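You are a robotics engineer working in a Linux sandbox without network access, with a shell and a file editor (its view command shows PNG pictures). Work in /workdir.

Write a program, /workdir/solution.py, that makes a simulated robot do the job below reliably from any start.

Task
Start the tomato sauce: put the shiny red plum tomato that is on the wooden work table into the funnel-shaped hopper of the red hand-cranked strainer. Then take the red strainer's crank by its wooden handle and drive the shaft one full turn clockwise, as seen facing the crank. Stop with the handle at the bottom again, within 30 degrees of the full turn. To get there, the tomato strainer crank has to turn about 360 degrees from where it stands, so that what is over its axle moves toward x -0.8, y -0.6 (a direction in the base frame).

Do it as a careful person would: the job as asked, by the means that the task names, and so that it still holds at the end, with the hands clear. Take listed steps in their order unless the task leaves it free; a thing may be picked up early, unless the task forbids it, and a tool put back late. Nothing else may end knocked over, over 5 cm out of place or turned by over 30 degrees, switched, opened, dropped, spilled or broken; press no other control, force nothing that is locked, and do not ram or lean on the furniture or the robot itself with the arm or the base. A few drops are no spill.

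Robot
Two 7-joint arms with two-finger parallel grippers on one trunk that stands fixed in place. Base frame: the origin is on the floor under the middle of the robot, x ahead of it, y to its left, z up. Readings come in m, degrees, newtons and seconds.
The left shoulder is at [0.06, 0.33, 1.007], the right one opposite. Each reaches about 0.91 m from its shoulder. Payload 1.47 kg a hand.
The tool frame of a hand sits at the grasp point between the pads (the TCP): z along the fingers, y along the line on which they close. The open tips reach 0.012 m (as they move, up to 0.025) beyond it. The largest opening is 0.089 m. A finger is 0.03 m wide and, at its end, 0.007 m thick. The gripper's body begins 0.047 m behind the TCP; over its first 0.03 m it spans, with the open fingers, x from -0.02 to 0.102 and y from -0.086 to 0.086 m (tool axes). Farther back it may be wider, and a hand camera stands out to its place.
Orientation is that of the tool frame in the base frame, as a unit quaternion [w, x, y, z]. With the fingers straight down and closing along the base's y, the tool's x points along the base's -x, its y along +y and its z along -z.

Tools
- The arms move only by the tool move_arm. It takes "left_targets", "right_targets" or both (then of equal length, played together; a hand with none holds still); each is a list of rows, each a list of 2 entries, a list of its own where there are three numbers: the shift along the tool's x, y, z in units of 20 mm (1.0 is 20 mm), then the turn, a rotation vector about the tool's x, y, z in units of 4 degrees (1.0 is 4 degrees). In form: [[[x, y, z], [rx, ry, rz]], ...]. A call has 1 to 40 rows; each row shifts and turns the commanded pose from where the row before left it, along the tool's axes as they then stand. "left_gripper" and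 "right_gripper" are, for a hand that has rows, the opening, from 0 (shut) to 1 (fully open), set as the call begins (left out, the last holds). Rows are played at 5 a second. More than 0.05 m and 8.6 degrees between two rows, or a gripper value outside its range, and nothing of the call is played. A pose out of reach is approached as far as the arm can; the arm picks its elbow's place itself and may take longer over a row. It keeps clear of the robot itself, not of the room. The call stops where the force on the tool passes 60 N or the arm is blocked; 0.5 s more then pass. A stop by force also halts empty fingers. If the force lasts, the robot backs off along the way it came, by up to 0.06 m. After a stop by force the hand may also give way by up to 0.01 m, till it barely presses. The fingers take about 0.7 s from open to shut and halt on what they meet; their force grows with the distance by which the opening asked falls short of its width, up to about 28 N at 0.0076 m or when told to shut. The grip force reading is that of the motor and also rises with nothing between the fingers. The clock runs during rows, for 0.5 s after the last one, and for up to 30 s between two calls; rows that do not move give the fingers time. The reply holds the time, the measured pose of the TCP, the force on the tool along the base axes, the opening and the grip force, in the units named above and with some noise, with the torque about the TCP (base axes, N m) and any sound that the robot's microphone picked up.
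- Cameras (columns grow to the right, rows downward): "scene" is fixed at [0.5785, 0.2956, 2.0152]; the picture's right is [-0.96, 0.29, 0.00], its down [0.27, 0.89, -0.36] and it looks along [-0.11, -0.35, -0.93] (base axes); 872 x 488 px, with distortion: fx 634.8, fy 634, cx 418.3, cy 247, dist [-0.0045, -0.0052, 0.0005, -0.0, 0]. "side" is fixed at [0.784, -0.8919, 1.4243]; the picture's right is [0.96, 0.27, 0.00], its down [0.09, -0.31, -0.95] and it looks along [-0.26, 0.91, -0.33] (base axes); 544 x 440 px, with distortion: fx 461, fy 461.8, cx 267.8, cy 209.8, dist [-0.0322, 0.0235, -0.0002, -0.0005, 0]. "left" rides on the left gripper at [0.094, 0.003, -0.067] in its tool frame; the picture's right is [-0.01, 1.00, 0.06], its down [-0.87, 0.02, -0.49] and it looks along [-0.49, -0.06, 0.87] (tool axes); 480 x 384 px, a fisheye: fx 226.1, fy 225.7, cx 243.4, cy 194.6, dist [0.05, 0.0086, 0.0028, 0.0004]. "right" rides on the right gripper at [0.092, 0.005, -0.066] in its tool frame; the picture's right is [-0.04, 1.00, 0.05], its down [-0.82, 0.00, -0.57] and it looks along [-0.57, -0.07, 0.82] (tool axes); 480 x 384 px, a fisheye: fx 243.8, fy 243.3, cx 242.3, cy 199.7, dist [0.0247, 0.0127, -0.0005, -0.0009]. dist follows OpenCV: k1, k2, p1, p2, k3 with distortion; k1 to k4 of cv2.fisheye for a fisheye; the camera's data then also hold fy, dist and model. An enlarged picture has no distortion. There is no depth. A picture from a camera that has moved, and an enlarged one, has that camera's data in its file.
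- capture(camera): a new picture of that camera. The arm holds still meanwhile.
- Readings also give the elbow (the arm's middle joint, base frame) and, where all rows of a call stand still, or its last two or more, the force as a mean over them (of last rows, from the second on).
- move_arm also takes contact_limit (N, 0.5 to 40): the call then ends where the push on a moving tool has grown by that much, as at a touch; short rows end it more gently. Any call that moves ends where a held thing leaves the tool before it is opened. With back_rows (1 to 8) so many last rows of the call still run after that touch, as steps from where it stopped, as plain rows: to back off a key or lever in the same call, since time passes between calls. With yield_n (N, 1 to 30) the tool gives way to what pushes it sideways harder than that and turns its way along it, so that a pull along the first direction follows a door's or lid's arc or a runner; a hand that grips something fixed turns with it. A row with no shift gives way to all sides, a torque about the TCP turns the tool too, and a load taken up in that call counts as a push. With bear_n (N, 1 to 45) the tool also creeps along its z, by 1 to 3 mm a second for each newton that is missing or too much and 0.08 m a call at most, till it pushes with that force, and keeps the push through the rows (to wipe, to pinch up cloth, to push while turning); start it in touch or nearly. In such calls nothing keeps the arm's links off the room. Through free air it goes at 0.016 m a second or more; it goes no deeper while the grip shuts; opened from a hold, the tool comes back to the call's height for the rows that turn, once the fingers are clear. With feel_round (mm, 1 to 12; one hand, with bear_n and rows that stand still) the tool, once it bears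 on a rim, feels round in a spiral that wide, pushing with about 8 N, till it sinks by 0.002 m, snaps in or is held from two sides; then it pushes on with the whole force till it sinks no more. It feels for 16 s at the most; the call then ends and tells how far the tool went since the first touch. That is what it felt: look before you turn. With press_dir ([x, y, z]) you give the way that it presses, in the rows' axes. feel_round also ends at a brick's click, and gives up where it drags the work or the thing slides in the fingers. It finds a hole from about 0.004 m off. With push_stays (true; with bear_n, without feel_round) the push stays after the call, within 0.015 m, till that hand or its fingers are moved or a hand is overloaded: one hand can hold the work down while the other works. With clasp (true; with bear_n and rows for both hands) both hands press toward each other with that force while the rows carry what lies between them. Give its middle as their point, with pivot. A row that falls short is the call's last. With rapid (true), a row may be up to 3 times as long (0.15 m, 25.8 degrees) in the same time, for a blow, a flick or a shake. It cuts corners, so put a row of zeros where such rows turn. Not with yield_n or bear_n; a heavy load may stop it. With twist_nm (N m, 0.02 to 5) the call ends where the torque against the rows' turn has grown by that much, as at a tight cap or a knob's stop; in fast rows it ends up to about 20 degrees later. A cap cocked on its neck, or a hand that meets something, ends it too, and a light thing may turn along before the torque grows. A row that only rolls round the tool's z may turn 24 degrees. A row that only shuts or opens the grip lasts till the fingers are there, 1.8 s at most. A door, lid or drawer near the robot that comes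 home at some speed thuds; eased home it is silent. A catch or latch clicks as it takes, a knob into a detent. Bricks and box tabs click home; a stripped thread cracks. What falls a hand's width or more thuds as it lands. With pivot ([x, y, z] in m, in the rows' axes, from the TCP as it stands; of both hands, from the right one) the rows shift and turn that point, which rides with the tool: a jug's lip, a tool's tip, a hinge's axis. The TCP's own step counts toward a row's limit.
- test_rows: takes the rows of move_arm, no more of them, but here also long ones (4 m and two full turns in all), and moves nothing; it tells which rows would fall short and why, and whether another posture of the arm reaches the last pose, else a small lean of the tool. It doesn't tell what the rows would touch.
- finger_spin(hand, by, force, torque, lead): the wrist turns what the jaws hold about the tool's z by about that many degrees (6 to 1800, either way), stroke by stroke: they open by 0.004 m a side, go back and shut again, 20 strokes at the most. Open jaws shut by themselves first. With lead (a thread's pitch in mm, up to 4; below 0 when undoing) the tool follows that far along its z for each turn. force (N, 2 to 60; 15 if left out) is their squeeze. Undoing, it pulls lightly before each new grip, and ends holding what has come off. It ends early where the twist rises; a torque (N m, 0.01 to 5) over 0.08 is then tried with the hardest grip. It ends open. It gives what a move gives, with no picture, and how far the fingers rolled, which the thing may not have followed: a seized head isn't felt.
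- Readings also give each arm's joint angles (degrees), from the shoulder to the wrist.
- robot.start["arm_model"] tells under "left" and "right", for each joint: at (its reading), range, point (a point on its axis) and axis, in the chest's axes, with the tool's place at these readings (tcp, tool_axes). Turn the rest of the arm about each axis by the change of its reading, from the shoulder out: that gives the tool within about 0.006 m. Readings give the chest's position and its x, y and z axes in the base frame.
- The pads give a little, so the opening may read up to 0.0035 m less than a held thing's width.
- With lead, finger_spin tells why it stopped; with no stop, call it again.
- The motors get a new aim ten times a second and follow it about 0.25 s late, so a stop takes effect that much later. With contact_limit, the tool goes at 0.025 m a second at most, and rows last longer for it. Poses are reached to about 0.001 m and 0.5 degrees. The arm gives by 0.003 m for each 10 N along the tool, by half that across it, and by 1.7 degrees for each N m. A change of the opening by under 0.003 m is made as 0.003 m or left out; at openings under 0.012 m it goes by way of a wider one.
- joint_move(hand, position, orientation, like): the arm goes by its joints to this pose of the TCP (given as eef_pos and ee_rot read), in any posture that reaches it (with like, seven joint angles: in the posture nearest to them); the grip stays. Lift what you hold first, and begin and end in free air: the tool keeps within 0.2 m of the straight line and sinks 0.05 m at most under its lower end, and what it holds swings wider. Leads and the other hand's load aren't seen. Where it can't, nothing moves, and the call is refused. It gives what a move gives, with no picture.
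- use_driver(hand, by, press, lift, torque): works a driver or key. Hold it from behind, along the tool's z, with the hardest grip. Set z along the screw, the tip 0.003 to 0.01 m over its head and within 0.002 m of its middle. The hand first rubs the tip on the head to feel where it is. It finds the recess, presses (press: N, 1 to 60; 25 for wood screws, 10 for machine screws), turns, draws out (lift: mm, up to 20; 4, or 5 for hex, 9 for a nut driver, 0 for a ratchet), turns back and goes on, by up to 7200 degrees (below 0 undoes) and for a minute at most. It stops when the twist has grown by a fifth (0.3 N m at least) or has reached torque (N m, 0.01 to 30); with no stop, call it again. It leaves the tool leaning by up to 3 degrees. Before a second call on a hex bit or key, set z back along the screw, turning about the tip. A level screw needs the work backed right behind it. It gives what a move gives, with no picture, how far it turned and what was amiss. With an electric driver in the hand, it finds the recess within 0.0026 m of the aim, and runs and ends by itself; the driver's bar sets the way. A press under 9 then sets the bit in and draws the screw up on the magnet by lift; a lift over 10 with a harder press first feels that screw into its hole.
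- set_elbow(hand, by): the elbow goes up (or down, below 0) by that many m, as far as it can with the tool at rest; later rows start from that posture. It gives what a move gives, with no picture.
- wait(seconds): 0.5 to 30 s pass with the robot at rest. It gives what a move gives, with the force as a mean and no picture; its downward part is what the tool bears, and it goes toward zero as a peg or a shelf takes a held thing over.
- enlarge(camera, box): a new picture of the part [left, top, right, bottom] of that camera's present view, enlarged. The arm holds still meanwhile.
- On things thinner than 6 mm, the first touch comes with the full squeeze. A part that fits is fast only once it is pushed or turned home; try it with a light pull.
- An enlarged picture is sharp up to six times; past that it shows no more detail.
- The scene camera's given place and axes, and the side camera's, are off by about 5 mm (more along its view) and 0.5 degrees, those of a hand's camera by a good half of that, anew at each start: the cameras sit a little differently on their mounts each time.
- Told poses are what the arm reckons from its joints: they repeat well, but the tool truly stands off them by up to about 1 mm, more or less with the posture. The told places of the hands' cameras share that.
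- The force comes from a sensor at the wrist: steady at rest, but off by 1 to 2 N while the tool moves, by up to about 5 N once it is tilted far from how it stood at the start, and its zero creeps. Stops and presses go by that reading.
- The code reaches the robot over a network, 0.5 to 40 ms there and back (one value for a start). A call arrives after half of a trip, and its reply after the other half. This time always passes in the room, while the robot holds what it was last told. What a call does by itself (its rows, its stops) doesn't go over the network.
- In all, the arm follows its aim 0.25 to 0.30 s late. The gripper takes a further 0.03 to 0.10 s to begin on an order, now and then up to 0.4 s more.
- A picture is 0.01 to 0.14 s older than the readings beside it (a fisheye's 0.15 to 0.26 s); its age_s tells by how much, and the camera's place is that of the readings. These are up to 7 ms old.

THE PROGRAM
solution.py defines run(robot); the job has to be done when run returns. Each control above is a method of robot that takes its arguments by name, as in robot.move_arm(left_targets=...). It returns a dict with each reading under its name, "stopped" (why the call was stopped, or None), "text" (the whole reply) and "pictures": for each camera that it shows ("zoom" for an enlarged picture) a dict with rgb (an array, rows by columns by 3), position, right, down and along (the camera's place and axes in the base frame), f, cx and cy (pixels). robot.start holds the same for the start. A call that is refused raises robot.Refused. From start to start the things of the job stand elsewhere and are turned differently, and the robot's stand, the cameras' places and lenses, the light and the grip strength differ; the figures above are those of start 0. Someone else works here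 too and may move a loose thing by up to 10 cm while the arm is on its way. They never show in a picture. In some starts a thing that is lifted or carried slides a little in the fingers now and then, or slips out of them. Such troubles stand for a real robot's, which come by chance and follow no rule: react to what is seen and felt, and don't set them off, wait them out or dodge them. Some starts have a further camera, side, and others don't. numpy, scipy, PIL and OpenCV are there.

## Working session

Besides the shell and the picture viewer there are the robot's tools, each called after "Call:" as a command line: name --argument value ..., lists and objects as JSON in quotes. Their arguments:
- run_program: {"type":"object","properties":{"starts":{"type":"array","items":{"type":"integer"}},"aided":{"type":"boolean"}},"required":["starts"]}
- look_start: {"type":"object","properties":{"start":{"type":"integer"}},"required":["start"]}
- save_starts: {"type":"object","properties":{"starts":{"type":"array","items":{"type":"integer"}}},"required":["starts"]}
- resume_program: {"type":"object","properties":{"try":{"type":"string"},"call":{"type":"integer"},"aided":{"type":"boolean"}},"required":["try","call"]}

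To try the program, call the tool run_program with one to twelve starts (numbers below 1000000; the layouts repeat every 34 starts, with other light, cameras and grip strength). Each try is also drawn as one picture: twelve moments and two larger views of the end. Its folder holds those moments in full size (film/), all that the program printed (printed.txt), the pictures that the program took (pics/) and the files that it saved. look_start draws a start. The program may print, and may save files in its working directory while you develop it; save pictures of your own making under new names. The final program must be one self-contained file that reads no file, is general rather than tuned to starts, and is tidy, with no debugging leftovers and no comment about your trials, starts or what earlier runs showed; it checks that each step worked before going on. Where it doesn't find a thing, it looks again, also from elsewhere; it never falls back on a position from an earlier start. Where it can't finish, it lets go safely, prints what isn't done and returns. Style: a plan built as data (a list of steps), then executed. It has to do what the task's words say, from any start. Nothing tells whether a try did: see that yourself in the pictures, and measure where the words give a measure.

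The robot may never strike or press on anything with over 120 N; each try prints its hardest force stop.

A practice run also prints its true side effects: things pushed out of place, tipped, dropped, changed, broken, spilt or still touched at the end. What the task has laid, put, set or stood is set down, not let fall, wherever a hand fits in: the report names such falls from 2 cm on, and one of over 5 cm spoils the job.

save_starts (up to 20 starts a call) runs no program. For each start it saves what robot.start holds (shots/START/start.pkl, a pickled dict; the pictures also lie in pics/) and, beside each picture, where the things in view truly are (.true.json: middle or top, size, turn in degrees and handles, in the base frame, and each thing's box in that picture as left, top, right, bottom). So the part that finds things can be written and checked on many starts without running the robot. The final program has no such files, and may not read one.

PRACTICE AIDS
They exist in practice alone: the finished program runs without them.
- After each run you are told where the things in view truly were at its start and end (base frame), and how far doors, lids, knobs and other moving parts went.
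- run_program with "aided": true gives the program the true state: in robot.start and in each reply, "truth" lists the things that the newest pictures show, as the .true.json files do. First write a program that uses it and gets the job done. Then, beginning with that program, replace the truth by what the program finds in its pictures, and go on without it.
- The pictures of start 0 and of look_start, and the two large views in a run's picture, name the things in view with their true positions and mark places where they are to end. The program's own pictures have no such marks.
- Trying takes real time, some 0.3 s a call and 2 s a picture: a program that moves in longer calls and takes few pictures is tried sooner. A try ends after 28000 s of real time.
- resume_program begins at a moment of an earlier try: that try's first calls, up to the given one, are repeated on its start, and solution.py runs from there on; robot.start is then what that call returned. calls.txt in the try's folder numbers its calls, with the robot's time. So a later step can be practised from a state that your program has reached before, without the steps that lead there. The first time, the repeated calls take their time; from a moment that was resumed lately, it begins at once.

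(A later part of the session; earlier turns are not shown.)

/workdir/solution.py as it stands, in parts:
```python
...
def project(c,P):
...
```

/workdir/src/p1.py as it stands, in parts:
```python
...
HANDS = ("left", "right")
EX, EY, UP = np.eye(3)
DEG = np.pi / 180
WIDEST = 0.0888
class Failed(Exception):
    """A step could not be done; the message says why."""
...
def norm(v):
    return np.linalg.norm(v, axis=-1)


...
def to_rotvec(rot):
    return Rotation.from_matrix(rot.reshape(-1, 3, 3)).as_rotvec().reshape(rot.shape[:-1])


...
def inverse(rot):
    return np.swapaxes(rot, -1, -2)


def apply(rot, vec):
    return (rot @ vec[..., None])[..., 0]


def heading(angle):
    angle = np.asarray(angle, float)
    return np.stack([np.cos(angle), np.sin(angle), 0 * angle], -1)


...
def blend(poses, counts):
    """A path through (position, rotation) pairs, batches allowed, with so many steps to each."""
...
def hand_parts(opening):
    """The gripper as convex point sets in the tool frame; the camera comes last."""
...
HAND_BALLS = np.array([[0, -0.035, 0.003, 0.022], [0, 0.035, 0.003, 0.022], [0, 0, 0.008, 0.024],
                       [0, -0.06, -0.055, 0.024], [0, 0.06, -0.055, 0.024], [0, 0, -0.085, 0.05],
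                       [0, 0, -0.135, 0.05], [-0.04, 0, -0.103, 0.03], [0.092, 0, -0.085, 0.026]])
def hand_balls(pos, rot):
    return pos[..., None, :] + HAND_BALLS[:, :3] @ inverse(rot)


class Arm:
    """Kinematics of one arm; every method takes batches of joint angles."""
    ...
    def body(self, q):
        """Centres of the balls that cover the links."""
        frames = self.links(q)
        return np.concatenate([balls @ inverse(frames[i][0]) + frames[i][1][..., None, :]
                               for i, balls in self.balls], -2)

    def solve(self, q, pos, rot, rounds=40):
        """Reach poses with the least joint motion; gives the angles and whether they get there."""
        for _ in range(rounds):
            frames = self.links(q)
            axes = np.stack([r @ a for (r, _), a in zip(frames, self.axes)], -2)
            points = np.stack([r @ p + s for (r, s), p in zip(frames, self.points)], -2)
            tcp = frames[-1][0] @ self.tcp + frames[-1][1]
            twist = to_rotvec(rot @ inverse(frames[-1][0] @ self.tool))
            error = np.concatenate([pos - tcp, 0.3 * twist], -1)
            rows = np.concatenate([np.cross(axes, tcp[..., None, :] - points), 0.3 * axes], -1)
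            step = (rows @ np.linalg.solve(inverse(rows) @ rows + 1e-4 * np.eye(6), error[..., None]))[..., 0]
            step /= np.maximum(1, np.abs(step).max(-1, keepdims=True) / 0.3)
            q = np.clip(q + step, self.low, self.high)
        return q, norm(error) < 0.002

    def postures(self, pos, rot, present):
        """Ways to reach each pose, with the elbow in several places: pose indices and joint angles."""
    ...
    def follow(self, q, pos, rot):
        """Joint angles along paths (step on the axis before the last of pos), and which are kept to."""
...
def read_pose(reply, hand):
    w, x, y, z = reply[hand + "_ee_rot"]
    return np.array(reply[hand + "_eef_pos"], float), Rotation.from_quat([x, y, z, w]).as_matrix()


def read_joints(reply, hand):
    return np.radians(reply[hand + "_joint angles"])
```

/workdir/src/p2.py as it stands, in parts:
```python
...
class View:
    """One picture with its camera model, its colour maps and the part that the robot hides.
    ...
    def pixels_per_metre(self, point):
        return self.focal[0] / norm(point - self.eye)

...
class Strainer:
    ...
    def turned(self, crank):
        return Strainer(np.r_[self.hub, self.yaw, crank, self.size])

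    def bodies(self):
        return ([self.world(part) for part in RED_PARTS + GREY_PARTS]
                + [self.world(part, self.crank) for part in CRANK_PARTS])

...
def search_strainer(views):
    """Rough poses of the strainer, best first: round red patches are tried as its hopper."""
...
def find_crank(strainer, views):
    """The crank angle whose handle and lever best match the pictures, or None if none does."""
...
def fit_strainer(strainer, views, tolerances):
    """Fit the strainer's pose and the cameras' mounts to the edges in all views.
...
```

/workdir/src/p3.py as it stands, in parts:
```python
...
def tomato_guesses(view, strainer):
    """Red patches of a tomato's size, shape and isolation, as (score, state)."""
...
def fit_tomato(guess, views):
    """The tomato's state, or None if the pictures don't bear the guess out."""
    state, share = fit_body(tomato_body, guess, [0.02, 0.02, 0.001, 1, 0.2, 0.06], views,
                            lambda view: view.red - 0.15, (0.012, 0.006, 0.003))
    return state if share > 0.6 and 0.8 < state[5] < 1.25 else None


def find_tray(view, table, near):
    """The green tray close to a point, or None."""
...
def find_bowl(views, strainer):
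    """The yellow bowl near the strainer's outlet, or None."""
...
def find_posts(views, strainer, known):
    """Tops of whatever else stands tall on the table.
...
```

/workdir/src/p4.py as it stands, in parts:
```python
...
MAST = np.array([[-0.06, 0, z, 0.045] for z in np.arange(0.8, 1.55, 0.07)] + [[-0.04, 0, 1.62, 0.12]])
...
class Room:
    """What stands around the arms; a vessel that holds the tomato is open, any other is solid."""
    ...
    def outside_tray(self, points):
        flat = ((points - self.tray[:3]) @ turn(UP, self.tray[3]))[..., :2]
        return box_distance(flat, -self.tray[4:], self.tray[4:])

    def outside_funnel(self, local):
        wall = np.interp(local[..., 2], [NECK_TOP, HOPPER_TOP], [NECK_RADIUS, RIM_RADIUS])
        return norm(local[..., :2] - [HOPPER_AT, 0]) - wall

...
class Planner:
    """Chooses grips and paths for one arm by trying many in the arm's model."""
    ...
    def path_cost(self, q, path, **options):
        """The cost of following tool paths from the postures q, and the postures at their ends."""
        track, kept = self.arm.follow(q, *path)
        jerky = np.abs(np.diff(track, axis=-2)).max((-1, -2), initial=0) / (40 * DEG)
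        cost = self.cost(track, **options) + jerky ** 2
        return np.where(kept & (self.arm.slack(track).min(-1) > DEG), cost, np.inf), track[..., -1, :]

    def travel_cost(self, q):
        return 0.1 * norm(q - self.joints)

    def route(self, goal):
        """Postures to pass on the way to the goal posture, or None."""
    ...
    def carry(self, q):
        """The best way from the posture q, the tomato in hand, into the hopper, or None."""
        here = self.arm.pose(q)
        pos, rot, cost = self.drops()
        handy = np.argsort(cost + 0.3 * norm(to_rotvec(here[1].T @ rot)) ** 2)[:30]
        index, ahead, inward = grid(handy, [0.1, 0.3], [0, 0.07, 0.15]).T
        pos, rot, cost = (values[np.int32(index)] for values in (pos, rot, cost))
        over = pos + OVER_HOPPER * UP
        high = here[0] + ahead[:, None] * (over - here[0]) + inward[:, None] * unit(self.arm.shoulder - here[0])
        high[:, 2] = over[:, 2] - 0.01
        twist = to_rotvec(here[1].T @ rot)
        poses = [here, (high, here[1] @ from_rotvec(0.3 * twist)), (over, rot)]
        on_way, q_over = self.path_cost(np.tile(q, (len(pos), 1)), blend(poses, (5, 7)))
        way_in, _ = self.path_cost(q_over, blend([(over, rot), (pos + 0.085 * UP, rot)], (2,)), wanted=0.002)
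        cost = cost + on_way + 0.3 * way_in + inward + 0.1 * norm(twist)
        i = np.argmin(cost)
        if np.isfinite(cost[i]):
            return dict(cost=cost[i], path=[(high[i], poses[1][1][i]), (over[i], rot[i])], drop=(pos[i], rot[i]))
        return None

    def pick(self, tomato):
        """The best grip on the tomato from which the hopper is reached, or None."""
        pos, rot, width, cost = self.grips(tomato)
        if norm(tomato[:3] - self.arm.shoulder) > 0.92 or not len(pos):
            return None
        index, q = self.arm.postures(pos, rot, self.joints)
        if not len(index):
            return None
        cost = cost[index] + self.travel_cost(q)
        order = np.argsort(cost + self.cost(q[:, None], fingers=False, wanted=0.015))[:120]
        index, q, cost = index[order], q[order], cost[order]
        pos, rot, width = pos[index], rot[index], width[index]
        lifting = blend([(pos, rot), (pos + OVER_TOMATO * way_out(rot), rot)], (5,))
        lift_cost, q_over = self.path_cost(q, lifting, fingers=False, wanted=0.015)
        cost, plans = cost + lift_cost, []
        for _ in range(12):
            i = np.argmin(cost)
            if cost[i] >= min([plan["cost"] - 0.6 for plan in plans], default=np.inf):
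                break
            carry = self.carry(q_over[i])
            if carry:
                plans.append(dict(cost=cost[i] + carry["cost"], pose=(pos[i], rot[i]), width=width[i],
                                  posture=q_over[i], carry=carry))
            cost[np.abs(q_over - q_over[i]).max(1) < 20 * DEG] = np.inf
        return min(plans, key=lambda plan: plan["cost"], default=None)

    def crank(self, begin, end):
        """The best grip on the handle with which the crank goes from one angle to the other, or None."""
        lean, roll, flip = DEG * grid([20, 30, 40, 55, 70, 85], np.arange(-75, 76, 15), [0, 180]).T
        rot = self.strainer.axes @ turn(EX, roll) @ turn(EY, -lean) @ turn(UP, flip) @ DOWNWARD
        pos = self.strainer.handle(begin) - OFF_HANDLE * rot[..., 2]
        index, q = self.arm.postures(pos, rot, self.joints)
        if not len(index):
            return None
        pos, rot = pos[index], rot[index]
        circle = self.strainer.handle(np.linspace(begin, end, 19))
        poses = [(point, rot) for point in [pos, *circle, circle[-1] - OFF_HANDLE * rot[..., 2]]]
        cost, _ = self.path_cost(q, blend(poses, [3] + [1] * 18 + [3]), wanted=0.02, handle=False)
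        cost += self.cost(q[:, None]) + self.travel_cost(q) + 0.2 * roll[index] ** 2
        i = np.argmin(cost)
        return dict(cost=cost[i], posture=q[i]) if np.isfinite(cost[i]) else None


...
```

View /workdir/pics/a.png

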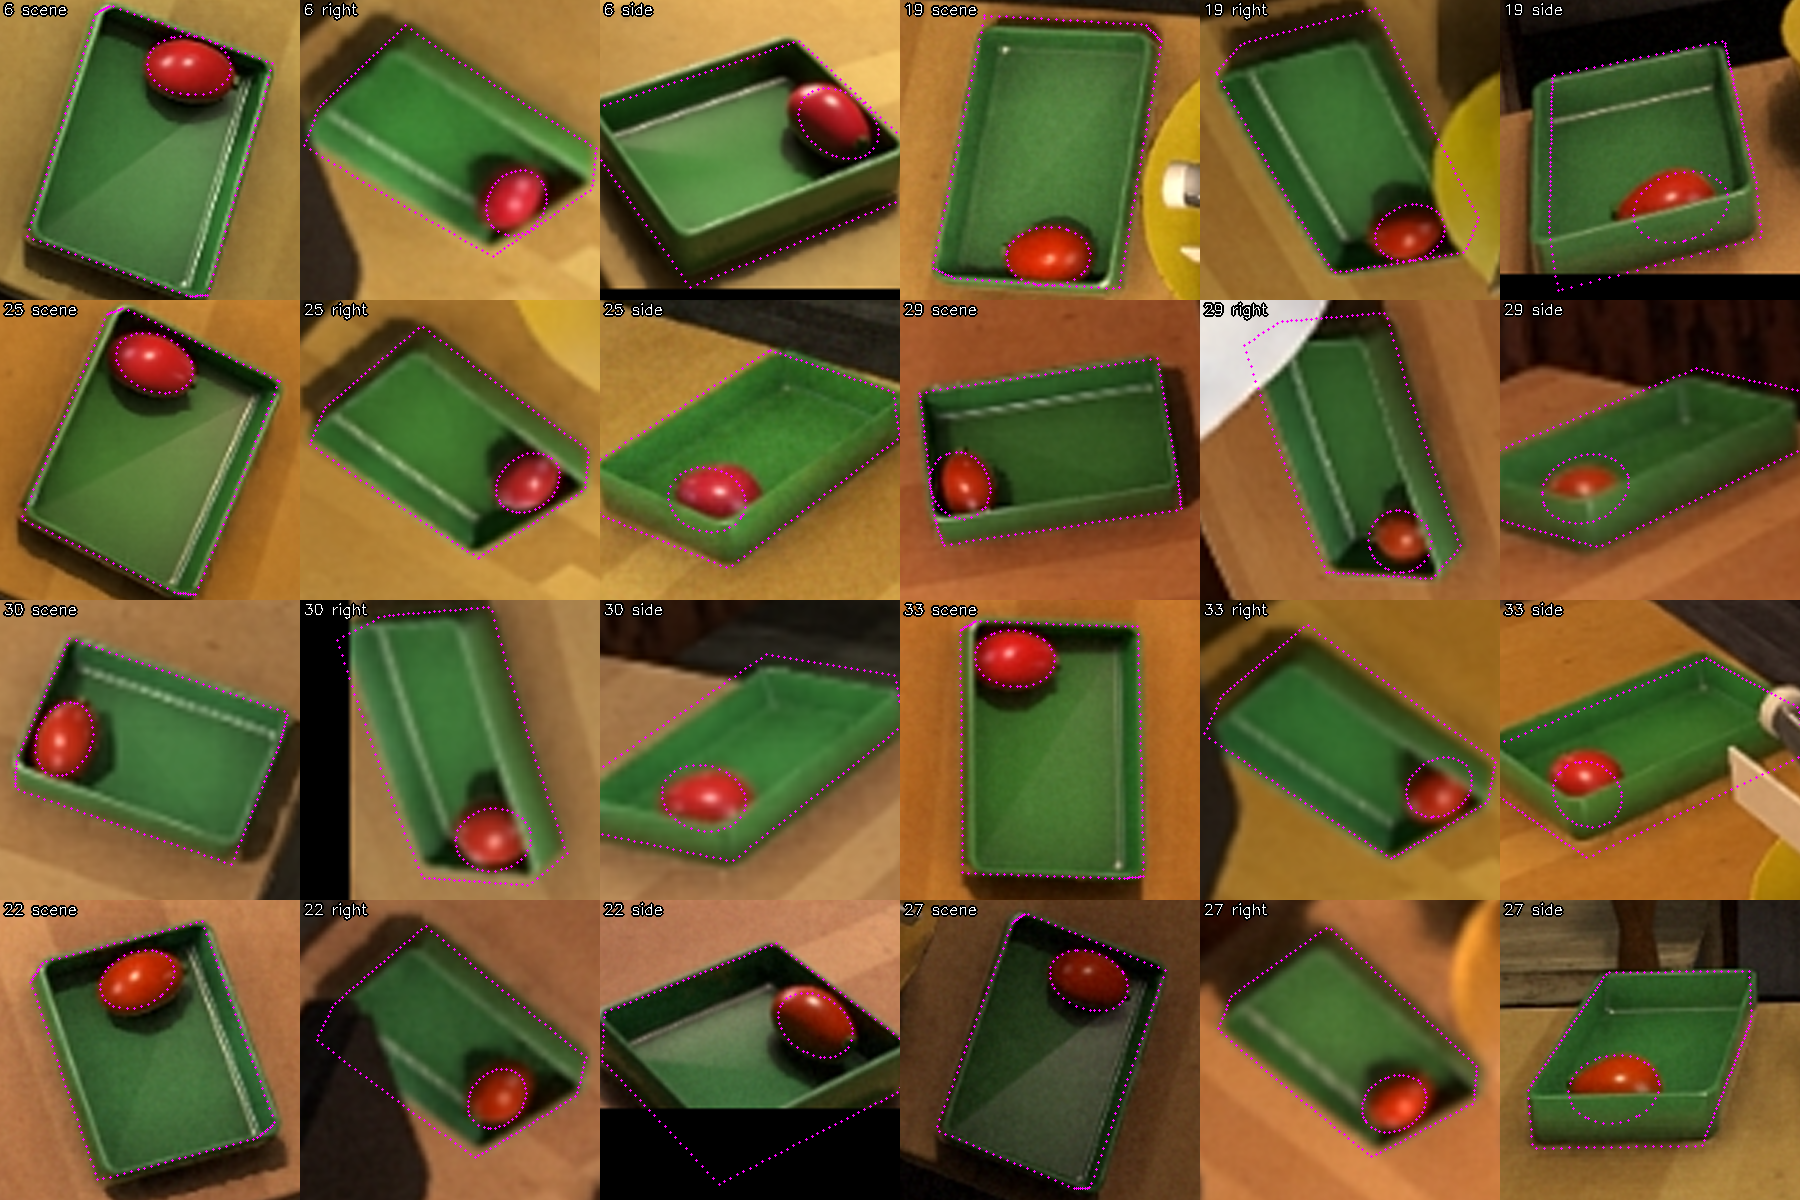

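```bash
cd /workdir && export OMP_NUM_THREADS=1 OPENBLAS_NUM_THREADS=1; python - <<'E'
import re
p=open('src/p1.py').read()
p=p.replace('''    def solve(self, q, pos, rot, rounds=40):''','''    def bulk(self, q):
        """Balls (centre, radius) that cover the links and the hand in all given postures."""
        centres = np.concatenate([self.body(q), hand_balls(*self.pose(q))], -2).reshape(-1, 3)
        return np.column_stack([centres, np.resize(np.r_[self.radii, HAND_BALLS[:, 3]], len(centres))])

    def solve(self, q, pos, rot, rounds=40):''')
open('src/p1.py','w').write(p)
p=open('src/p4.py').read()
p=p.replace('''    def outside_funnel(self, local):''','''    def way_off_wall(self, tomato):
        """The direction in which the tomato rolls away from the tray's wall, and the gap beside it."""
        across = heading(tomato[3] + np.pi / 2)
        if not self.in_tray:
            return across, np.inf
        sides = tomato[:3] + np.outer([-1, 1], TOMATO_RADIUS * tomato[5] * across)
        gaps = -self.outside_tray(sides) - TRAY_WALL
        return across * (1 if gaps[0] < gaps[1] else -1), gaps.min()

    def outside_funnel(self, local):''')
p=p.replace('''            return dict(cost=cost[i], path=[(high[i], poses[1][1][i]), (over[i], rot[i])], drop=(pos[i], rot[i]))
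        return None
''','''            path = [(high[i], poses[1][1][i]), (over[i], rot[i])]
            track, _ = self.arm.follow(q, *blend([here, *path, (pos[i], rot[i])], (3, 5, 2)))
            return dict(cost=cost[i], path=path, drop=(pos[i], rot[i]), track=track)
        return None
''')
p=p.replace('''                plans.append(dict(cost=cost[i] + carry["cost"], pose=(pos[i], rot[i]), width=width[i],
                                  posture=q_over[i], carry=carry))''','''                plans.append(dict(carry, cost=cost[i] + carry["cost"], grip=(pos[i], rot[i]), width=width[i],
                                  posture=q_over[i]))''')
p=p.replace('''        cost, _ = self.path_cost(q, blend(poses, [3] + [1] * 18 + [3]), wanted=0.02, handle=False)
''','''        path = blend(poses, [3] + [1] * 18 + [3])
        cost, _ = self.path_cost(q, path, wanted=0.02, handle=False)
''')
p=p.replace('''        return dict(cost=cost[i], posture=q[i]) if np.isfinite(cost[i]) else None''','''        track, _ = self.arm.follow(q[i], path[0][i], path[1][i])
        return dict(cost=cost[i], posture=q[i], track=track[::2]) if np.isfinite(cost[i]) else None''')
open('src/p4.py','w').write(p)
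E
cat > src/p5.py <<'E'
# ---------------------------------------------------------------- the robot's controls

class Job:
    """The robot's controls, and what is known about the work so far."""

    def __init__(self, robot):
        self.robot, self.readings = robot, robot.start
        self.arms = {hand: Arm(robot.start, hand) for hand in HANDS}
        self.mounts = {camera: np.zeros(6) for camera in robot.start["pictures"]}
        self.views = [self.view(camera, data) for camera, data in robot.start["pictures"].items()]
        self.hand = self.plan = self.way_back = None
        self.strainer = self.tomato = self.tray = self.bowl = None
        self.posts = np.zeros((0, 3))

    def view(self, camera, data):
        return View(data, camera, self.mounts, self.arms, self.readings)

    def look(self, camera):
        return self.view(camera, self.robot.capture(camera=camera)["pictures"][camera])

    def pose(self):
        return read_pose(self.readings, self.hand)

    def reading(self, name):
        return np.array(self.readings[f"{self.hand}_{name}"])

    def room(self):
        return Room(self.strainer, self.posts, self.tray, self.bowl, self.tomato)

    def planner(self, hand, in_the_way=()):
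        return Planner(self.arms[hand], read_joints(self.readings, hand), self.room(), np.vstack([MAST, *in_the_way]))

    def bulk(self, hand):
        return self.arms[hand].bulk(read_joints(self.readings, hand))

    def move(self, *poses, step=0.025, origin=None, **options):
        """Take the working hand through poses; tells whether it got to the last without a stop."""
        poses = [origin or self.pose(), *poses]
        counts = [1 + int(max(norm(b[0] - a[0]) / step, norm(to_rotvec(a[1].T @ b[1])) / (7 * DEG)))
                  for a, b in zip(poses, poses[1:])]
        pos, rot = blend(poses[:1] + poses, [1] + counts)
        back = inverse(rot[:-1])
        rows = np.stack([apply(back, np.diff(pos, axis=0)) / 0.02, to_rotvec(back @ rot[1:]) / (4 * DEG)], 1)
        for first in range(0, len(rows), 40):
            self.readings = self.robot.move_arm(**{self.hand + "_targets": rows[first:first + 40].tolist()}, **options)
            if self.readings["stopped"]:
                return False
        return True

    def go(self, *poses, **options):
        if not self.move(*poses, **options):
            raise Failed(self.readings["stopped"])

    def set_fingers(self, opening):
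        """Gives the grip force."""
        self.readings = self.robot.move_arm(**{self.hand + "_targets": np.zeros((3, 2, 3)).tolist(),
                                               self.hand + "_gripper": float(np.clip(opening / WIDEST, 0, 1))})
        return self.reading("grip_force")

    def travel(self, hand, goal):
        """Bring an arm into a posture, round everything that is in the way."""
        planner = self.planner(hand, self.bulk(other(hand)))
        stops = planner.route(goal)
        if stops is None:
            raise Failed(f"there is no free way for the {hand} arm")
        for begin, end in zip([planner.joints] + stops, stops):
            for q in np.linspace(begin, end, 2 + int(np.abs(end - begin)[:6].max() / (60 * DEG)))[1:]:
                pos, rot = planner.arm.pose(q)
                self.readings = self.robot.joint_move(
                    hand=hand, position=pos.tolist(), like=np.degrees(q).tolist(),
                    orientation=np.roll(Rotation.from_matrix(rot).as_quat(), 1).tolist())
                if self.readings["stopped"]:
                    raise Failed(self.readings["stopped"])

    def park(self, hand, needed):
        """Rest an arm clear of the balls that the other one needs for its work."""
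        planner = self.planner(hand, np.vstack([needed + [0, 0, 0, 0.02], self.bulk(other(hand))]))
        rests = np.vstack([planner.joints, planner.arm.home + np.outer(np.arange(-130, 131, 10) * DEG, np.eye(7)[0])])
        best = np.argmin(planner.cost(rests[:, None], wanted=0.1) + 3 * planner.travel_cost(rests))
        if norm(rests[best] - planner.joints) > 3 * DEG:
            self.travel(hand, rests[best])

    def engage(self, plans):
        """Take the cheapest of the hands' plans and bring that arm to where it begins."""
        self.hand = min(filter(plans.get, HANDS), key=lambda hand: plans[hand]["cost"])
        self.plan = plans[self.hand]
        self.park(other(self.hand), self.arms[self.hand].bulk(self.plan["track"]))
        self.travel(self.hand, self.plan["posture"])


def other(hand):
    return HANDS[1 - HANDS.index(hand)]


E
cat > probe1.py <<'E'
import pickle, time
class Spy:
    def __init__(s,r): s.r=r; s.start=r.start; s.Refused=r.Refused; s.n=0; s.last=r.start; s.shots=[]; s.truth=r.start.get('truth')
    def __getattr__(s,name):
        def call(**k):
            s.n+=1
            try: r=getattr(s.r,name)(**k)
            except s.r.Refused as e: print('   #',s.n,name,'REFUSED',e); raise
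            h=k.get('hand') or ('left' if 'left_targets' in k else 'right')
            if name in('capture','enlarge'):
                s.truth=r.get('truth'); s.shots.append((s.n,k['camera'],list(r['pictures'].values())[0],{a:b for a,b in s.last.items() if a!='pictures'},s.truth))
                print('   #',s.n,name,k['camera'],[{a:t[a] for a in('centre','yaw','tilt','now') if a in t} for t in s.truth or [] if 'hopper' not in t['name']] or '')
            elif h+'_eef_pos' in r:
                s.last=r
                print('   #',s.n,name[:5],h[0],r['t'],r[h+'_eef_pos'],'F',r[h+'_ft_force'],'o',r[h+'_opening'],r[h+'_grip_force'],'q',[int(x) for x in r[h+'_joint angles']],{a:round(b*(WIDEST if 'grip' in a else 1),4) for a,b in k.items() if isinstance(b,(int,float))} or '',(r['stopped'] or '')[:110])
            else: print('   #',s.n,name,r['text'][:200])
            return r
        return call
E
cat > probe2.py <<'E'
def begin(robot):
    job=Job(robot);V=job.views
    best=None
    for S in search_strainer(V)[:4]:
        for c in job.mounts: job.mounts[c]=np.zeros(6)
        S,n=fit_strainer(S,V,(0.025,0.015,0.009));c=find_crank(S,V);S,n=fit_strainer(S.turned(c or 0),V,(0.005,0.003))
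        if n[:,1].sum()>.65*n[:,0].sum(): break
    job.strainer=S;v=[v for v in V if v.camera=='scene'][0];W=[v for v in V if v.camera!='side']
    job.tomato=tom=fit_tomato(max(tomato_guesses(v,S),key=lambda g:g[0])[1],[v]);job.tray=find_tray(v,S.table,tom);job.bowl=find_bowl(W,S)
    job.posts=find_posts(W,S,[f(x) for f,x in ((tray_body,job.tray),(bowl_body,job.bowl)) if x is not None]+S.bodies())
    way,gap=job.room().way_off_wall(tom);print('gap',gap,tom.round(3),job.tray.round(3))
    free=tom+np.r_[way*max(0,.025-gap),0,0,0]
    job.engage({h:job.planner(h).pick(free) for h in HANDS})
    return job
def relook(job):
    S=job.strainer;v=job.look(job.hand)
    g=max(tomato_guesses(v,S),key=lambda g:g[0])
    job.tomato=tom=fit_tomato(g[1],[v]);job.tray=find_tray(v,S.table,tom)
    way,gap=job.room().way_off_wall(tom);print('score %.2f gap %.4f'%(g[0],gap),tom.round(4),job.tray.round(3),way.round(2))
    return way,gap
def zoom(job,P,cam='side',half=.1):
    v=[v for v in job.views if v.camera==cam][0];c=v.project(P);h=half*v.pixels_per_metre(P)
    try: job.robot.enlarge(camera=cam,box=[int(max(0,c[0]-h)),int(max(0,c[1]-h)),int(min(v.shape[1]-1,c[0]+h)),int(min(v.shape[0]-1,c[1]+h))])
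    except job.robot.Refused: pass
def run(robot):
    np.set_printoptions(suppress=True,linewidth=200)
    robot=Spy(robot);job=None
    try:
        job=begin(robot);trial(job)
    finally:
        pickle.dump(dict(start=robot.start,shots=robot.shots,S=job and job.strainer.state,mounts=job and job.mounts),open('log.pkl','wb'))
E
cat > probe3.py <<'E'
def trial(job):
    way,gap=relook(job);tom=job.tomato;pos,rot=job.pose()
    print('rot',rot.round(2).tolist(),'y.way',rot[:,1]@way)
    job.set_fingers(0.013)
    tips=np.vstack(hand_parts(0.013))@rot.T;low=tips[tips[:,2]<tips[:,2].min()+0.003];mid=np.r_[low[:,:2].mean(0),low[:,2].min()]
    half=np.ptp(low@way)/2;print('mid',mid,half)
    top=tom[:3]+TOMATO_RADIUS*tom[5]*UP-mid-0.011*way
    job.go((top+0.015*UP,rot))
    print(top,job.move((top-0.008*UP,rot),step=0.001,contact_limit=1.5))
    zoom(job,tom[:3]);job.look(job.hand)
    for i in range(3):
        job.move((job.pose()[0]+0.016*way,rot),step=0.003,bear_n=2.5,press_dir=(-rot[2]).tolist())
        zoom(job,tom[:3])
    job.go((job.pose()[0]+0.02*UP,rot),(pos,rot))
    job.set_fingers(0.06)
    relook(job);job.robot.wait(seconds=3);relook(job)
E
cat src/p*.py probe1.py probe2.py probe3.py > solution.py; python -c "import solution"
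```

```text
(no output)
```

Call:
run_program --starts '[19,29,33,6]' --aided true

```text
start 19: the program ran to its end; ended at 27 s after 19 calls; force stops 0; side effects: none; picture: runs/008_start19/film.png
truly, at the start (base frame, m): plum tomato middle [0.542, -0.547, 0.875], turned -175.0 degrees; tomato strainer hopper top [0.478, -0.187, 1.061], turned 7.0 degrees; tomato strainer crank middle [0.466, -0.086, 0.942], turned to 0.0 degrees (shut 0.0, open 360.0)
truly, at the end (base frame, m): plum tomato middle [0.511, -0.551, 0.873], turned -170.0 degrees; tomato strainer hopper top [0.478, -0.187, 1.061], turned 7.0 degrees; tomato strainer crank middle [0.466, -0.086, 0.942], turned to 0.0 degrees (shut 0.0, open 360.0); tomato dish middle [0.469, -0.568, 0.869], turned -172.0 degrees; sauce bowl middle [0.478, -0.372, 0.898], turned -36.0 degrees; walnut middle [0.783, -0.536, 0.872], turned 172.0 degrees; walnut middle [0.789, -0.497, 0.872], turned 172.0 degrees; walnut middle [0.821, -0.541, 0.872], turned 172.0 degrees; nut dish middle [0.824, -0.522, 0.866], turned 172.0 degrees; walnut middle [0.826, -0.503, 0.872], turned 172.0 degrees; walnut middle [0.858, -0.547, 0.872], turned 172.0 degrees; walnut middle [0.864, -0.508, 0.872], turned 172.0 degrees
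truly, parts that move: tomato strainer crank turns from 0 (shut) to 360 (open) degrees: 0 at the start, 0 to 0 on the way, 0 at the end; nutcracker lever turns from 0 (shut) to 85 (open) degrees: -0 at the start, -0 to -0 on the way, -0 at the end
': [0.478, -0.372, 0.898], 'yaw': -36.0, 'tilt': 0}, {'centre': [0.783, -0.536, 0.872], 'yaw': 172.0, 'tilt': 0}, {'centre': [0.789, -0.497, 0.872], 'yaw': 172.0, 'tilt': 0}, {'centre': [0.821, -0.541, 0.872], 'yaw': 172.0, 'tilt': 0}, {'centre': [0.824, -0.522, 0.866], 'yaw': 172.0, 'tilt': 0}, {'centre': [0.826, -0.503, 0.872], 'yaw': 172.0, 'tilt': 0}, {'centre': [0.858, -0.547, 0.872], 'yaw': 172.0, 'tilt': 0}, {'centre': [0.864, -0.508, 0.872], 'yaw': 172.0, 'tilt': 0}]
   # 15 move_ r 22.2 [0.5109, -0.5605, 0.9723] F [0.3, 0.2, 0.1] o 0.0127 0.1 q [-7, 17, -29, 94, 19, 82, -142]  
   # 16 move_ r 23.7 [0.5109, -0.5604, 0.9724] F [0.1, 0.1, -0.1] o 0.0605 0.0 q [-7, 17, -29, 94, 19, 82, -142] {'right_gripper': 0.06} 
   # 17 capture right [{'centre': [0.511, -0.551, 0.873], 'yaw': -170.0, 'tilt': 34}, {'centre': [0.466, -0.086, 0.942], 'now': 0.0}, {'centre': [0.469, -0.568, 0.869], 'yaw': -172.0, 'tilt': 0}, {'centre': [0.478, -0.372, 0.898], 'yaw': -36.0, 'tilt': 0}, {'centre': [0.783, -0.536, 0.872], 'yaw': 172.0, 'tilt': 0}, {'centre': [0.789, -0.497, 0.872], 'yaw': 172.0, 'tilt': 0}, {'centre': [0.821, -0.541, 0.872], 'yaw': 172.0, 'tilt': 0}, {'centre': [0.824, -0.522, 0.866], 'yaw': 172.0, 'tilt': 0}, {'centre': [0.826, -0.503, 0.872], 'yaw': 172.0, 'tilt': 0}, {'centre': [0.858, -0.547, 0.872], 'yaw': 172.0, 'tilt': 0}, {'centre': [0.864, -0.508, 0.872], 'yaw': 172.0, 'tilt': 0}]
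score 1.74 gap 0.0151 [ 0.5114 -0.5487  0.8718  1.7979  0.0828  0.9884] [ 0.467 -0.569  0.847  0.12   0.087  0.058] [-0.97 -0.23  0.  ]
   # 18 wait r 27.4 [0.5109, -0.5604, 0.9724] F [0.0, 0.3, -0.2] o 0.0605 0.1 q [-7, 17, -29, 94, 19, 82, -142] {'seconds': 3} 
   # 19 capture right [{'centre': [0.511, -0.551, 0.873], 'yaw': -170.0, 'tilt': 34}, {'centre': [0.466, -0.086, 0.942], 'now': 0.0}, {'centre': [0.469, -0.568, 0.869], 'yaw': -172.0, 'tilt': 0}, {'centre': [0.478, -0.372, 0.898], 'yaw': -36.0, 'tilt': 0}, {'centre': [0.783, -0.536, 0.872], 'yaw': 172.0, 'tilt': 0}, {'centre': [0.789, -0.497, 0.872], 'yaw': 172.0, 'tilt': 0}, {'centre': [0.821, -0.541, 0.872], 'yaw': 172.0, 'tilt': 0}, {'centre': [0.824, -0.522, 0.866], 'yaw': 172.0, 'tilt': 0}, {'centre': [0.826, -0.503, 0.872], 'yaw': 172.0, 'tilt': 0}, {'centre': [0.858, -0.547, 0.872], 'yaw': 172.0, 'tilt': 0}, {'centre': [0.864, -0.508, 0.872], 'yaw': 172.0, 'tilt': 0}]
score 1.74 gap 0.0148 [ 0.5115 -0.5487  0.8718  1.8009  0.0864  0.9872] [ 0.467 -0.568  0.847  0.113  0.086  0.057] [-0.97 -0.23  0.  ]

start 29: the program ran to its end; ended at 29 s after 19 calls; force stops 0; side effects: none; picture: runs/008_start29/film.png
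truly, at the start (base frame, m): plum tomato middle [0.388, -0.855, 0.891], turned 178.0 degrees; tomato strainer hopper top [0.407, -0.297, 1.077], turned -5.0 degrees; tomato strainer crank middle [0.415, -0.195, 0.959], turned to 0.0 degrees (shut 0.0, open 360.0)
truly, at the end (base frame, m): plum tomato middle [0.354, -0.862, 0.889], turned 177.0 degrees; tomato strainer hopper top [0.407, -0.297, 1.077], turned -5.0 degrees; tomato strainer crank middle [0.415, -0.195, 0.959], turned to 0.0 degrees (shut 0.0, open 360.0); tomato dish middle [0.302, -0.875, 0.887], turned 174.0 degrees; walnut middle [0.575, -0.841, 0.889], turned 117.0 degrees; walnut middle [0.593, -0.876, 0.889], turned 117.0 degrees; walnut middle [0.612, -0.822, 0.889], turned 117.0 degrees; nut dish middle [0.612, -0.866, 0.883], turned 117.0 degrees; walnut middle [0.611, -0.911, 0.889], turned 117.0 degrees; walnut middle [0.63, -0.857, 0.889], turned 117.0 degrees; walnut middle [0.648, -0.892, 0.889], turned 117.0 degrees; sauce bowl middle [0.359, -0.527, 0.914], turned -24.0 degrees
truly, parts that move: tomato strainer crank turns from 0 (shut) to 360 (open) degrees: 0 at the start, 0 to 0 on the way, 0 at the end; nutcracker lever turns from 0 (shut) to 85 (open) degrees: -0 at the start, -0 to -0 on the way, -0 at the end
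: 0}, {'centre': [0.575, -0.841, 0.889], 'yaw': 117.0, 'tilt': 0}, {'centre': [0.593, -0.876, 0.889], 'yaw': 117.0, 'tilt': 0}, {'centre': [0.612, -0.866, 0.883], 'yaw': 117.0, 'tilt': 0}, {'centre': [0.611, -0.911, 0.889], 'yaw': 117.0, 'tilt': 0}, {'centre': [0.612, -0.822, 0.889], 'yaw': 117.0, 'tilt': 0}, {'centre': [0.63, -0.857, 0.889], 'yaw': 117.0, 'tilt': 0}, {'centre': [0.648, -0.892, 0.889], 'yaw': 117.0, 'tilt': 0}, {'centre': [0.359, -0.527, 0.914], 'yaw': -24.0, 'tilt': 0}]
   # 15 move_ r 23.7 [0.3596, -0.8527, 0.9944] F [0.0, -0.3, 0.2] o 0.0125 0.0 q [-25, 34, -50, 76, 25, 80, -4]  
   # 16 move_ r 25.2 [0.3602, -0.8532, 0.9933] F [0.0, -0.3, 0.3] o 0.0604 0.0 q [-25, 34, -49, 76, 26, 80, -4] {'right_gripper': 0.06} 
   # 17 capture right [{'centre': [0.354, -0.862, 0.889], 'yaw': 177.0, 'tilt': 26}, {'centre': [0.415, -0.195, 0.959], 'now': 0.0}, {'centre': [0.302, -0.875, 0.887], 'yaw': 174.0, 'tilt': 0}, {'centre': [0.575, -0.841, 0.889], 'yaw': 117.0, 'tilt': 0}, {'centre': [0.593, -0.876, 0.889], 'yaw': 117.0, 'tilt': 0}, {'centre': [0.612, -0.822, 0.889], 'yaw': 117.0, 'tilt': 0}, {'centre': [0.612, -0.866, 0.883], 'yaw': 117.0, 'tilt': 0}, {'centre': [0.611, -0.911, 0.889], 'yaw': 117.0, 'tilt': 0}, {'centre': [0.63, -0.857, 0.889], 'yaw': 117.0, 'tilt': 0}, {'centre': [0.648, -0.892, 0.889], 'yaw': 117.0, 'tilt': 0}, {'centre': [0.359, -0.527, 0.914], 'yaw': -24.0, 'tilt': 0}]
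score 1.19 gap 0.0064 [ 0.3556 -0.865   0.8968  1.573   0.1395  0.8932] [ 0.301 -0.878  0.872  1.429  0.052  0.082] [-1. -0.  0.]
   # 18 wait r 28.9 [0.3602, -0.8532, 0.9933] F [-0.1, -0.3, 0.5] o 0.0604 0.1 q [-25, 34, -49, 76, 26, 80, -4] {'seconds': 3} 
   # 19 capture right [{'centre': [0.354, -0.862, 0.889], 'yaw': 177.0, 'tilt': 26}, {'centre': [0.415, -0.195, 0.959], 'now': 0.0}, {'centre': [0.302, -0.875, 0.887], 'yaw': 174.0, 'tilt': 0}, {'centre': [0.575, -0.841, 0.889], 'yaw': 117.0, 'tilt': 0}, {'centre': [0.593, -0.876, 0.889], 'yaw': 117.0, 'tilt': 0}, {'centre': [0.612, -0.822, 0.889], 'yaw': 117.0, 'tilt': 0}, {'centre': [0.612, -0.866, 0.883], 'yaw': 117.0, 'tilt': 0}, {'centre': [0.611, -0.911, 0.889], 'yaw': 117.0, 'tilt': 0}, {'centre': [0.63, -0.857, 0.889], 'yaw': 117.0, 'tilt': 0}, {'centre': [0.648, -0.892, 0.889], 'yaw': 117.0, 'tilt': 0}, {'centre': [0.359, -0.527, 0.914], 'yaw': -24.0, 'tilt': 0}]
score 1.18 gap 0.0067 [ 0.3556 -0.865   0.8968  1.5557  0.1147  0.8894] [ 0.301 -0.878  0.872  1.443  0.051  0.082] [-1.    0.02  0.  ]

start 33: the program ran to its end; ended at 33 s after 20 calls; force stops 0; side effects: none; picture: runs/008_start33/film.png
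truly, at the start (base frame, m): plum tomato middle [0.836, -0.296, 0.881], turned -138.0 degrees; tomato strainer hopper top [0.516, 0.077, 1.066], turned 39.0 degrees; tomato strainer crank middle [0.452, 0.157, 0.948], turned to 0.0 degrees (shut 0.0, open 360.0)
truly, at the end (base frame, m): plum tomato middle [0.83, -0.308, 0.88], turned -136.0 degrees; tomato strainer hopper top [0.516, 0.077, 1.066], turned 39.0 degrees; tomato strainer crank middle [0.452, 0.157, 0.948], turned to 0.0 degrees (shut 0.0, open 360.0); tomato dish middle [0.812, -0.356, 0.874], turned -136.0 degrees; walnut middle [1.024, -0.131, 0.878], turned 171.0 degrees; walnut middle [1.063, -0.137, 0.878], turned 171.0 degrees; sauce bowl middle [0.576, -0.078, 0.902], turned 65.0 degrees; walnut middle [1.03, -0.091, 0.878], turned 171.0 degrees; nut dish middle [1.066, -0.117, 0.872], turned 171.0 degrees; walnut middle [1.069, -0.097, 0.878], turned 171.0 degrees; walnut middle [1.101, -0.143, 0.878], turned 171.0 degrees; walnut middle [1.107, -0.103, 0.878], turned 171.0 degrees
truly, parts that move: tomato strainer crank turns from 0 (shut) to 360 (open) degrees: 0 at the start, 0 to 0 on the way, 0 at the end
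'tilt': 0}, {'centre': [1.024, -0.131, 0.878], 'yaw': 171.0, 'tilt': 0}, {'centre': [1.063, -0.137, 0.878], 'yaw': 171.0, 'tilt': 0}, {'centre': [1.03, -0.091, 0.878], 'yaw': 171.0, 'tilt': 0}, {'centre': [1.066, -0.117, 0.872], 'yaw': 171.0, 'tilt': 0}, {'centre': [0.576, -0.078, 0.902], 'yaw': 65.0, 'tilt': 0}, {'centre': [1.069, -0.097, 0.878], 'yaw': 171.0, 'tilt': 0}, {'centre': [1.101, -0.143, 0.878], 'yaw': 171.0, 'tilt': 0}, {'centre': [1.107, -0.103, 0.878], 'yaw': 171.0, 'tilt': 0}]
   # 16 move_ r 27.9 [0.8001, -0.3007, 0.9842] F [0.1, 0.1, -0.1] o 0.0132 0.0 q [8, 75, -19, 0, 0, 91, -125]  
   # 17 move_ r 29.4 [0.8001, -0.3008, 0.9837] F [0.4, 0.2, -0.1] o 0.0601 0.1 q [8, 75, -19, 0, 0, 91, -125] {'right_gripper': 0.06} 
   # 18 capture right [{'centre': [0.83, -0.308, 0.88], 'yaw': -136.0, 'tilt': 26}, {'centre': [0.452, 0.157, 0.948], 'now': 0.0}, {'centre': [0.812, -0.356, 0.874], 'yaw': -136.0, 'tilt': 0}, {'centre': [1.024, -0.131, 0.878], 'yaw': 171.0, 'tilt': 0}, {'centre': [1.063, -0.137, 0.878], 'yaw': 171.0, 'tilt': 0}, {'centre': [0.576, -0.078, 0.902], 'yaw': 65.0, 'tilt': 0}, {'centre': [1.03, -0.091, 0.878], 'yaw': 171.0, 'tilt': 0}, {'centre': [1.066, -0.117, 0.872], 'yaw': 171.0, 'tilt': 0}, {'centre': [1.069, -0.097, 0.878], 'yaw': 171.0, 'tilt': 0}, {'centre': [1.101, -0.143, 0.878], 'yaw': 171.0, 'tilt': 0}, {'centre': [1.107, -0.103, 0.878], 'yaw': 171.0, 'tilt': 0}]
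score 1.71 gap 0.0118 [ 0.8336 -0.309   0.8821  2.3338 -0.1725  0.9702] [ 0.801 -0.345  0.858  0.733  0.085  0.072] [-0.72 -0.69  0.  ]
   # 19 wait r 33.0 [0.8001, -0.3008, 0.9838] F [0.2, 0.1, -0.1] o 0.0601 0.1 q [8, 75, -19, 0, 0, 91, -125] {'seconds': 3} 
   # 20 capture right [{'centre': [0.83, -0.308, 0.88], 'yaw': -136.0, 'tilt': 26}, {'centre': [0.452, 0.157, 0.948], 'now': 0.0}, {'centre': [0.812, -0.356, 0.874], 'yaw': -136.0, 'tilt': 0}, {'centre': [1.024, -0.131, 0.878], 'yaw': 171.0, 'tilt': 0}, {'centre': [1.063, -0.137, 0.878], 'yaw': 171.0, 'tilt': 0}, {'centre': [0.576, -0.078, 0.902], 'yaw': 65.0, 'tilt': 0}, {'centre': [1.03, -0.091, 0.878], 'yaw': 171.0, 'tilt': 0}, {'centre': [1.066, -0.117, 0.872], 'yaw': 171.0, 'tilt': 0}, {'centre': [1.069, -0.097, 0.878], 'yaw': 171.0, 'tilt': 0}, {'centre': [1.101, -0.143, 0.878], 'yaw': 171.0, 'tilt': 0}, {'centre': [1.107, -0.103, 0.878], 'yaw': 171.0, 'tilt': 0}]
score 1.71 gap 0.0122 [ 0.8337 -0.3091  0.8821  2.3985 -0.1325  0.9561] [ 0.801 -0.345  0.858  0.726  0.085  0.072] [-0.68 -0.74  0.  ]

start 6: the program ran to its end; ended at 29 s after 19 calls; force stops 0; side effects: none; picture: runs/008_start6/film.png
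truly, at the start (base frame, m): plum tomato middle [0.826, -0.284, 0.894], turned -133.0 degrees; tomato strainer hopper top [0.473, 0.094, 1.079], turned 41.0 degrees; tomato strainer crank middle [0.406, 0.172, 0.96], turned to 0.0 degrees (shut 0.0, open 360.0)
truly, at the end (base frame, m): plum tomato middle [0.816, -0.289, 0.892], turned -128.0 degrees; tomato strainer hopper top [0.473, 0.094, 1.079], turned 41.0 degrees; tomato strainer crank middle [0.406, 0.172, 0.96], turned to 0.0 degrees (shut 0.0, open 360.0); tomato dish middle [0.775, -0.317, 0.887], turned -137.0 degrees; walnut middle [0.963, -0.13, 0.89], turned -98.0 degrees; walnut middle [1.004, -0.136, 0.89], turned -98.0 degrees; walnut middle [0.969, -0.094, 0.89], turned -98.0 degrees; nut dish middle [0.989, -0.097, 0.884], turned -98.0 degrees; walnut middle [1.009, -0.099, 0.89], turned -98.0 degrees; walnut middle [0.974, -0.057, 0.89], turned -98.0 degrees; walnut middle [1.014, -0.063, 0.89], turned -98.0 degrees; sauce bowl middle [0.525, -0.039, 0.916], turned -12.0 degrees
truly, parts that move: tomato strainer crank turns from 0 (shut) to 360 (open) degrees: 0 at the start, 0 to 0 on the way, 0 at the end; nutcracker lever turns from 0 (shut) to 85 (open) degrees: -0 at the start, -0 to -0 on the way, -0 at the end
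7.0, 'tilt': 0}, {'centre': [0.963, -0.13, 0.89], 'yaw': -98.0, 'tilt': 0}, {'centre': [1.004, -0.136, 0.89], 'yaw': -98.0, 'tilt': 0}, {'centre': [0.969, -0.094, 0.89], 'yaw': -98.0, 'tilt': 0}, {'centre': [0.989, -0.097, 0.884], 'yaw': -98.0, 'tilt': 0}, {'centre': [1.009, -0.099, 0.89], 'yaw': -98.0, 'tilt': 0}, {'centre': [0.974, -0.057, 0.89], 'yaw': -98.0, 'tilt': 0}, {'centre': [1.014, -0.063, 0.89], 'yaw': -98.0, 'tilt': 0}, {'centre': [0.525, -0.039, 0.916], 'yaw': -12.0, 'tilt': 0}]
   # 15 move_ r 24.0 [0.7957, -0.3004, 0.9989] F [0.0, -0.1, -0.4] o 0.0128 0.0 q [-9, 39, 21, 66, -27, 55, -147]  
   # 16 move_ r 25.6 [0.7961, -0.3019, 0.9993] F [0.2, 0.1, 0.2] o 0.0596 0.0 q [-9, 39, 21, 65, -27, 56, -147] {'right_gripper': 0.06} 
   # 17 capture right [{'centre': [0.816, -0.289, 0.892], 'yaw': -128.0, 'tilt': 26}, {'centre': [0.406, 0.172, 0.96], 'now': 0.0}, {'centre': [0.775, -0.317, 0.887], 'yaw': -137.0, 'tilt': 0}, {'centre': [0.963, -0.13, 0.89], 'yaw': -98.0, 'tilt': 0}, {'centre': [1.004, -0.136, 0.89], 'yaw': -98.0, 'tilt': 0}, {'centre': [0.969, -0.094, 0.89], 'yaw': -98.0, 'tilt': 0}, {'centre': [0.989, -0.097, 0.884], 'yaw': -98.0, 'tilt': 0}, {'centre': [1.009, -0.099, 0.89], 'yaw': -98.0, 'tilt': 0}, {'centre': [0.974, -0.057, 0.89], 'yaw': -98.0, 'tilt': 0}, {'centre': [1.014, -0.063, 0.89], 'yaw': -98.0, 'tilt': 0}, {'centre': [0.525, -0.039, 0.916], 'yaw': -12.0, 'tilt': 0}]
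score 1.58 gap 0.0034 [ 0.8111 -0.2815  0.8991  2.3489  0.1966  0.9715] [ 0.771 -0.314  0.875  0.724  0.08   0.052] [-0.71 -0.7   0.  ]
   # 18 wait r 29.3 [0.7961, -0.3019, 0.9993] F [0.0, 0.0, 0.1] o 0.0596 0.0 q [-9, 39, 21, 65, -27, 56, -147] {'seconds': 3} 
   # 19 capture right [{'centre': [0.816, -0.289, 0.892], 'yaw': -128.0, 'tilt': 26}, {'centre': [0.406, 0.172, 0.96], 'now': 0.0}, {'centre': [0.775, -0.317, 0.887], 'yaw': -137.0, 'tilt': 0}, {'centre': [0.963, -0.13, 0.89], 'yaw': -98.0, 'tilt': 0}, {'centre': [1.004, -0.136, 0.89], 'yaw': -98.0, 'tilt': 0}, {'centre': [0.969, -0.094, 0.89], 'yaw': -98.0, 'tilt': 0}, {'centre': [0.989, -0.097, 0.884], 'yaw': -98.0, 'tilt': 0}, {'centre': [1.009, -0.099, 0.89], 'yaw': -98.0, 'tilt': 0}, {'centre': [0.974, -0.057, 0.89], 'yaw': -98.0, 'tilt': 0}, {'centre': [1.014, -0.063, 0.89], 'yaw': -98.0, 'tilt': 0}, {'centre': [0.525, -0.039, 0.916], 'yaw': -12.0, 'tilt': 0}]
score 1.60 gap 0.0046 [ 0.8101 -0.2818  0.8991  2.4758  0.1182  0.9966] [ 0.772 -0.315  0.875  0.752  0.08   0.052] [-0.62 -0.79  0.  ]
```

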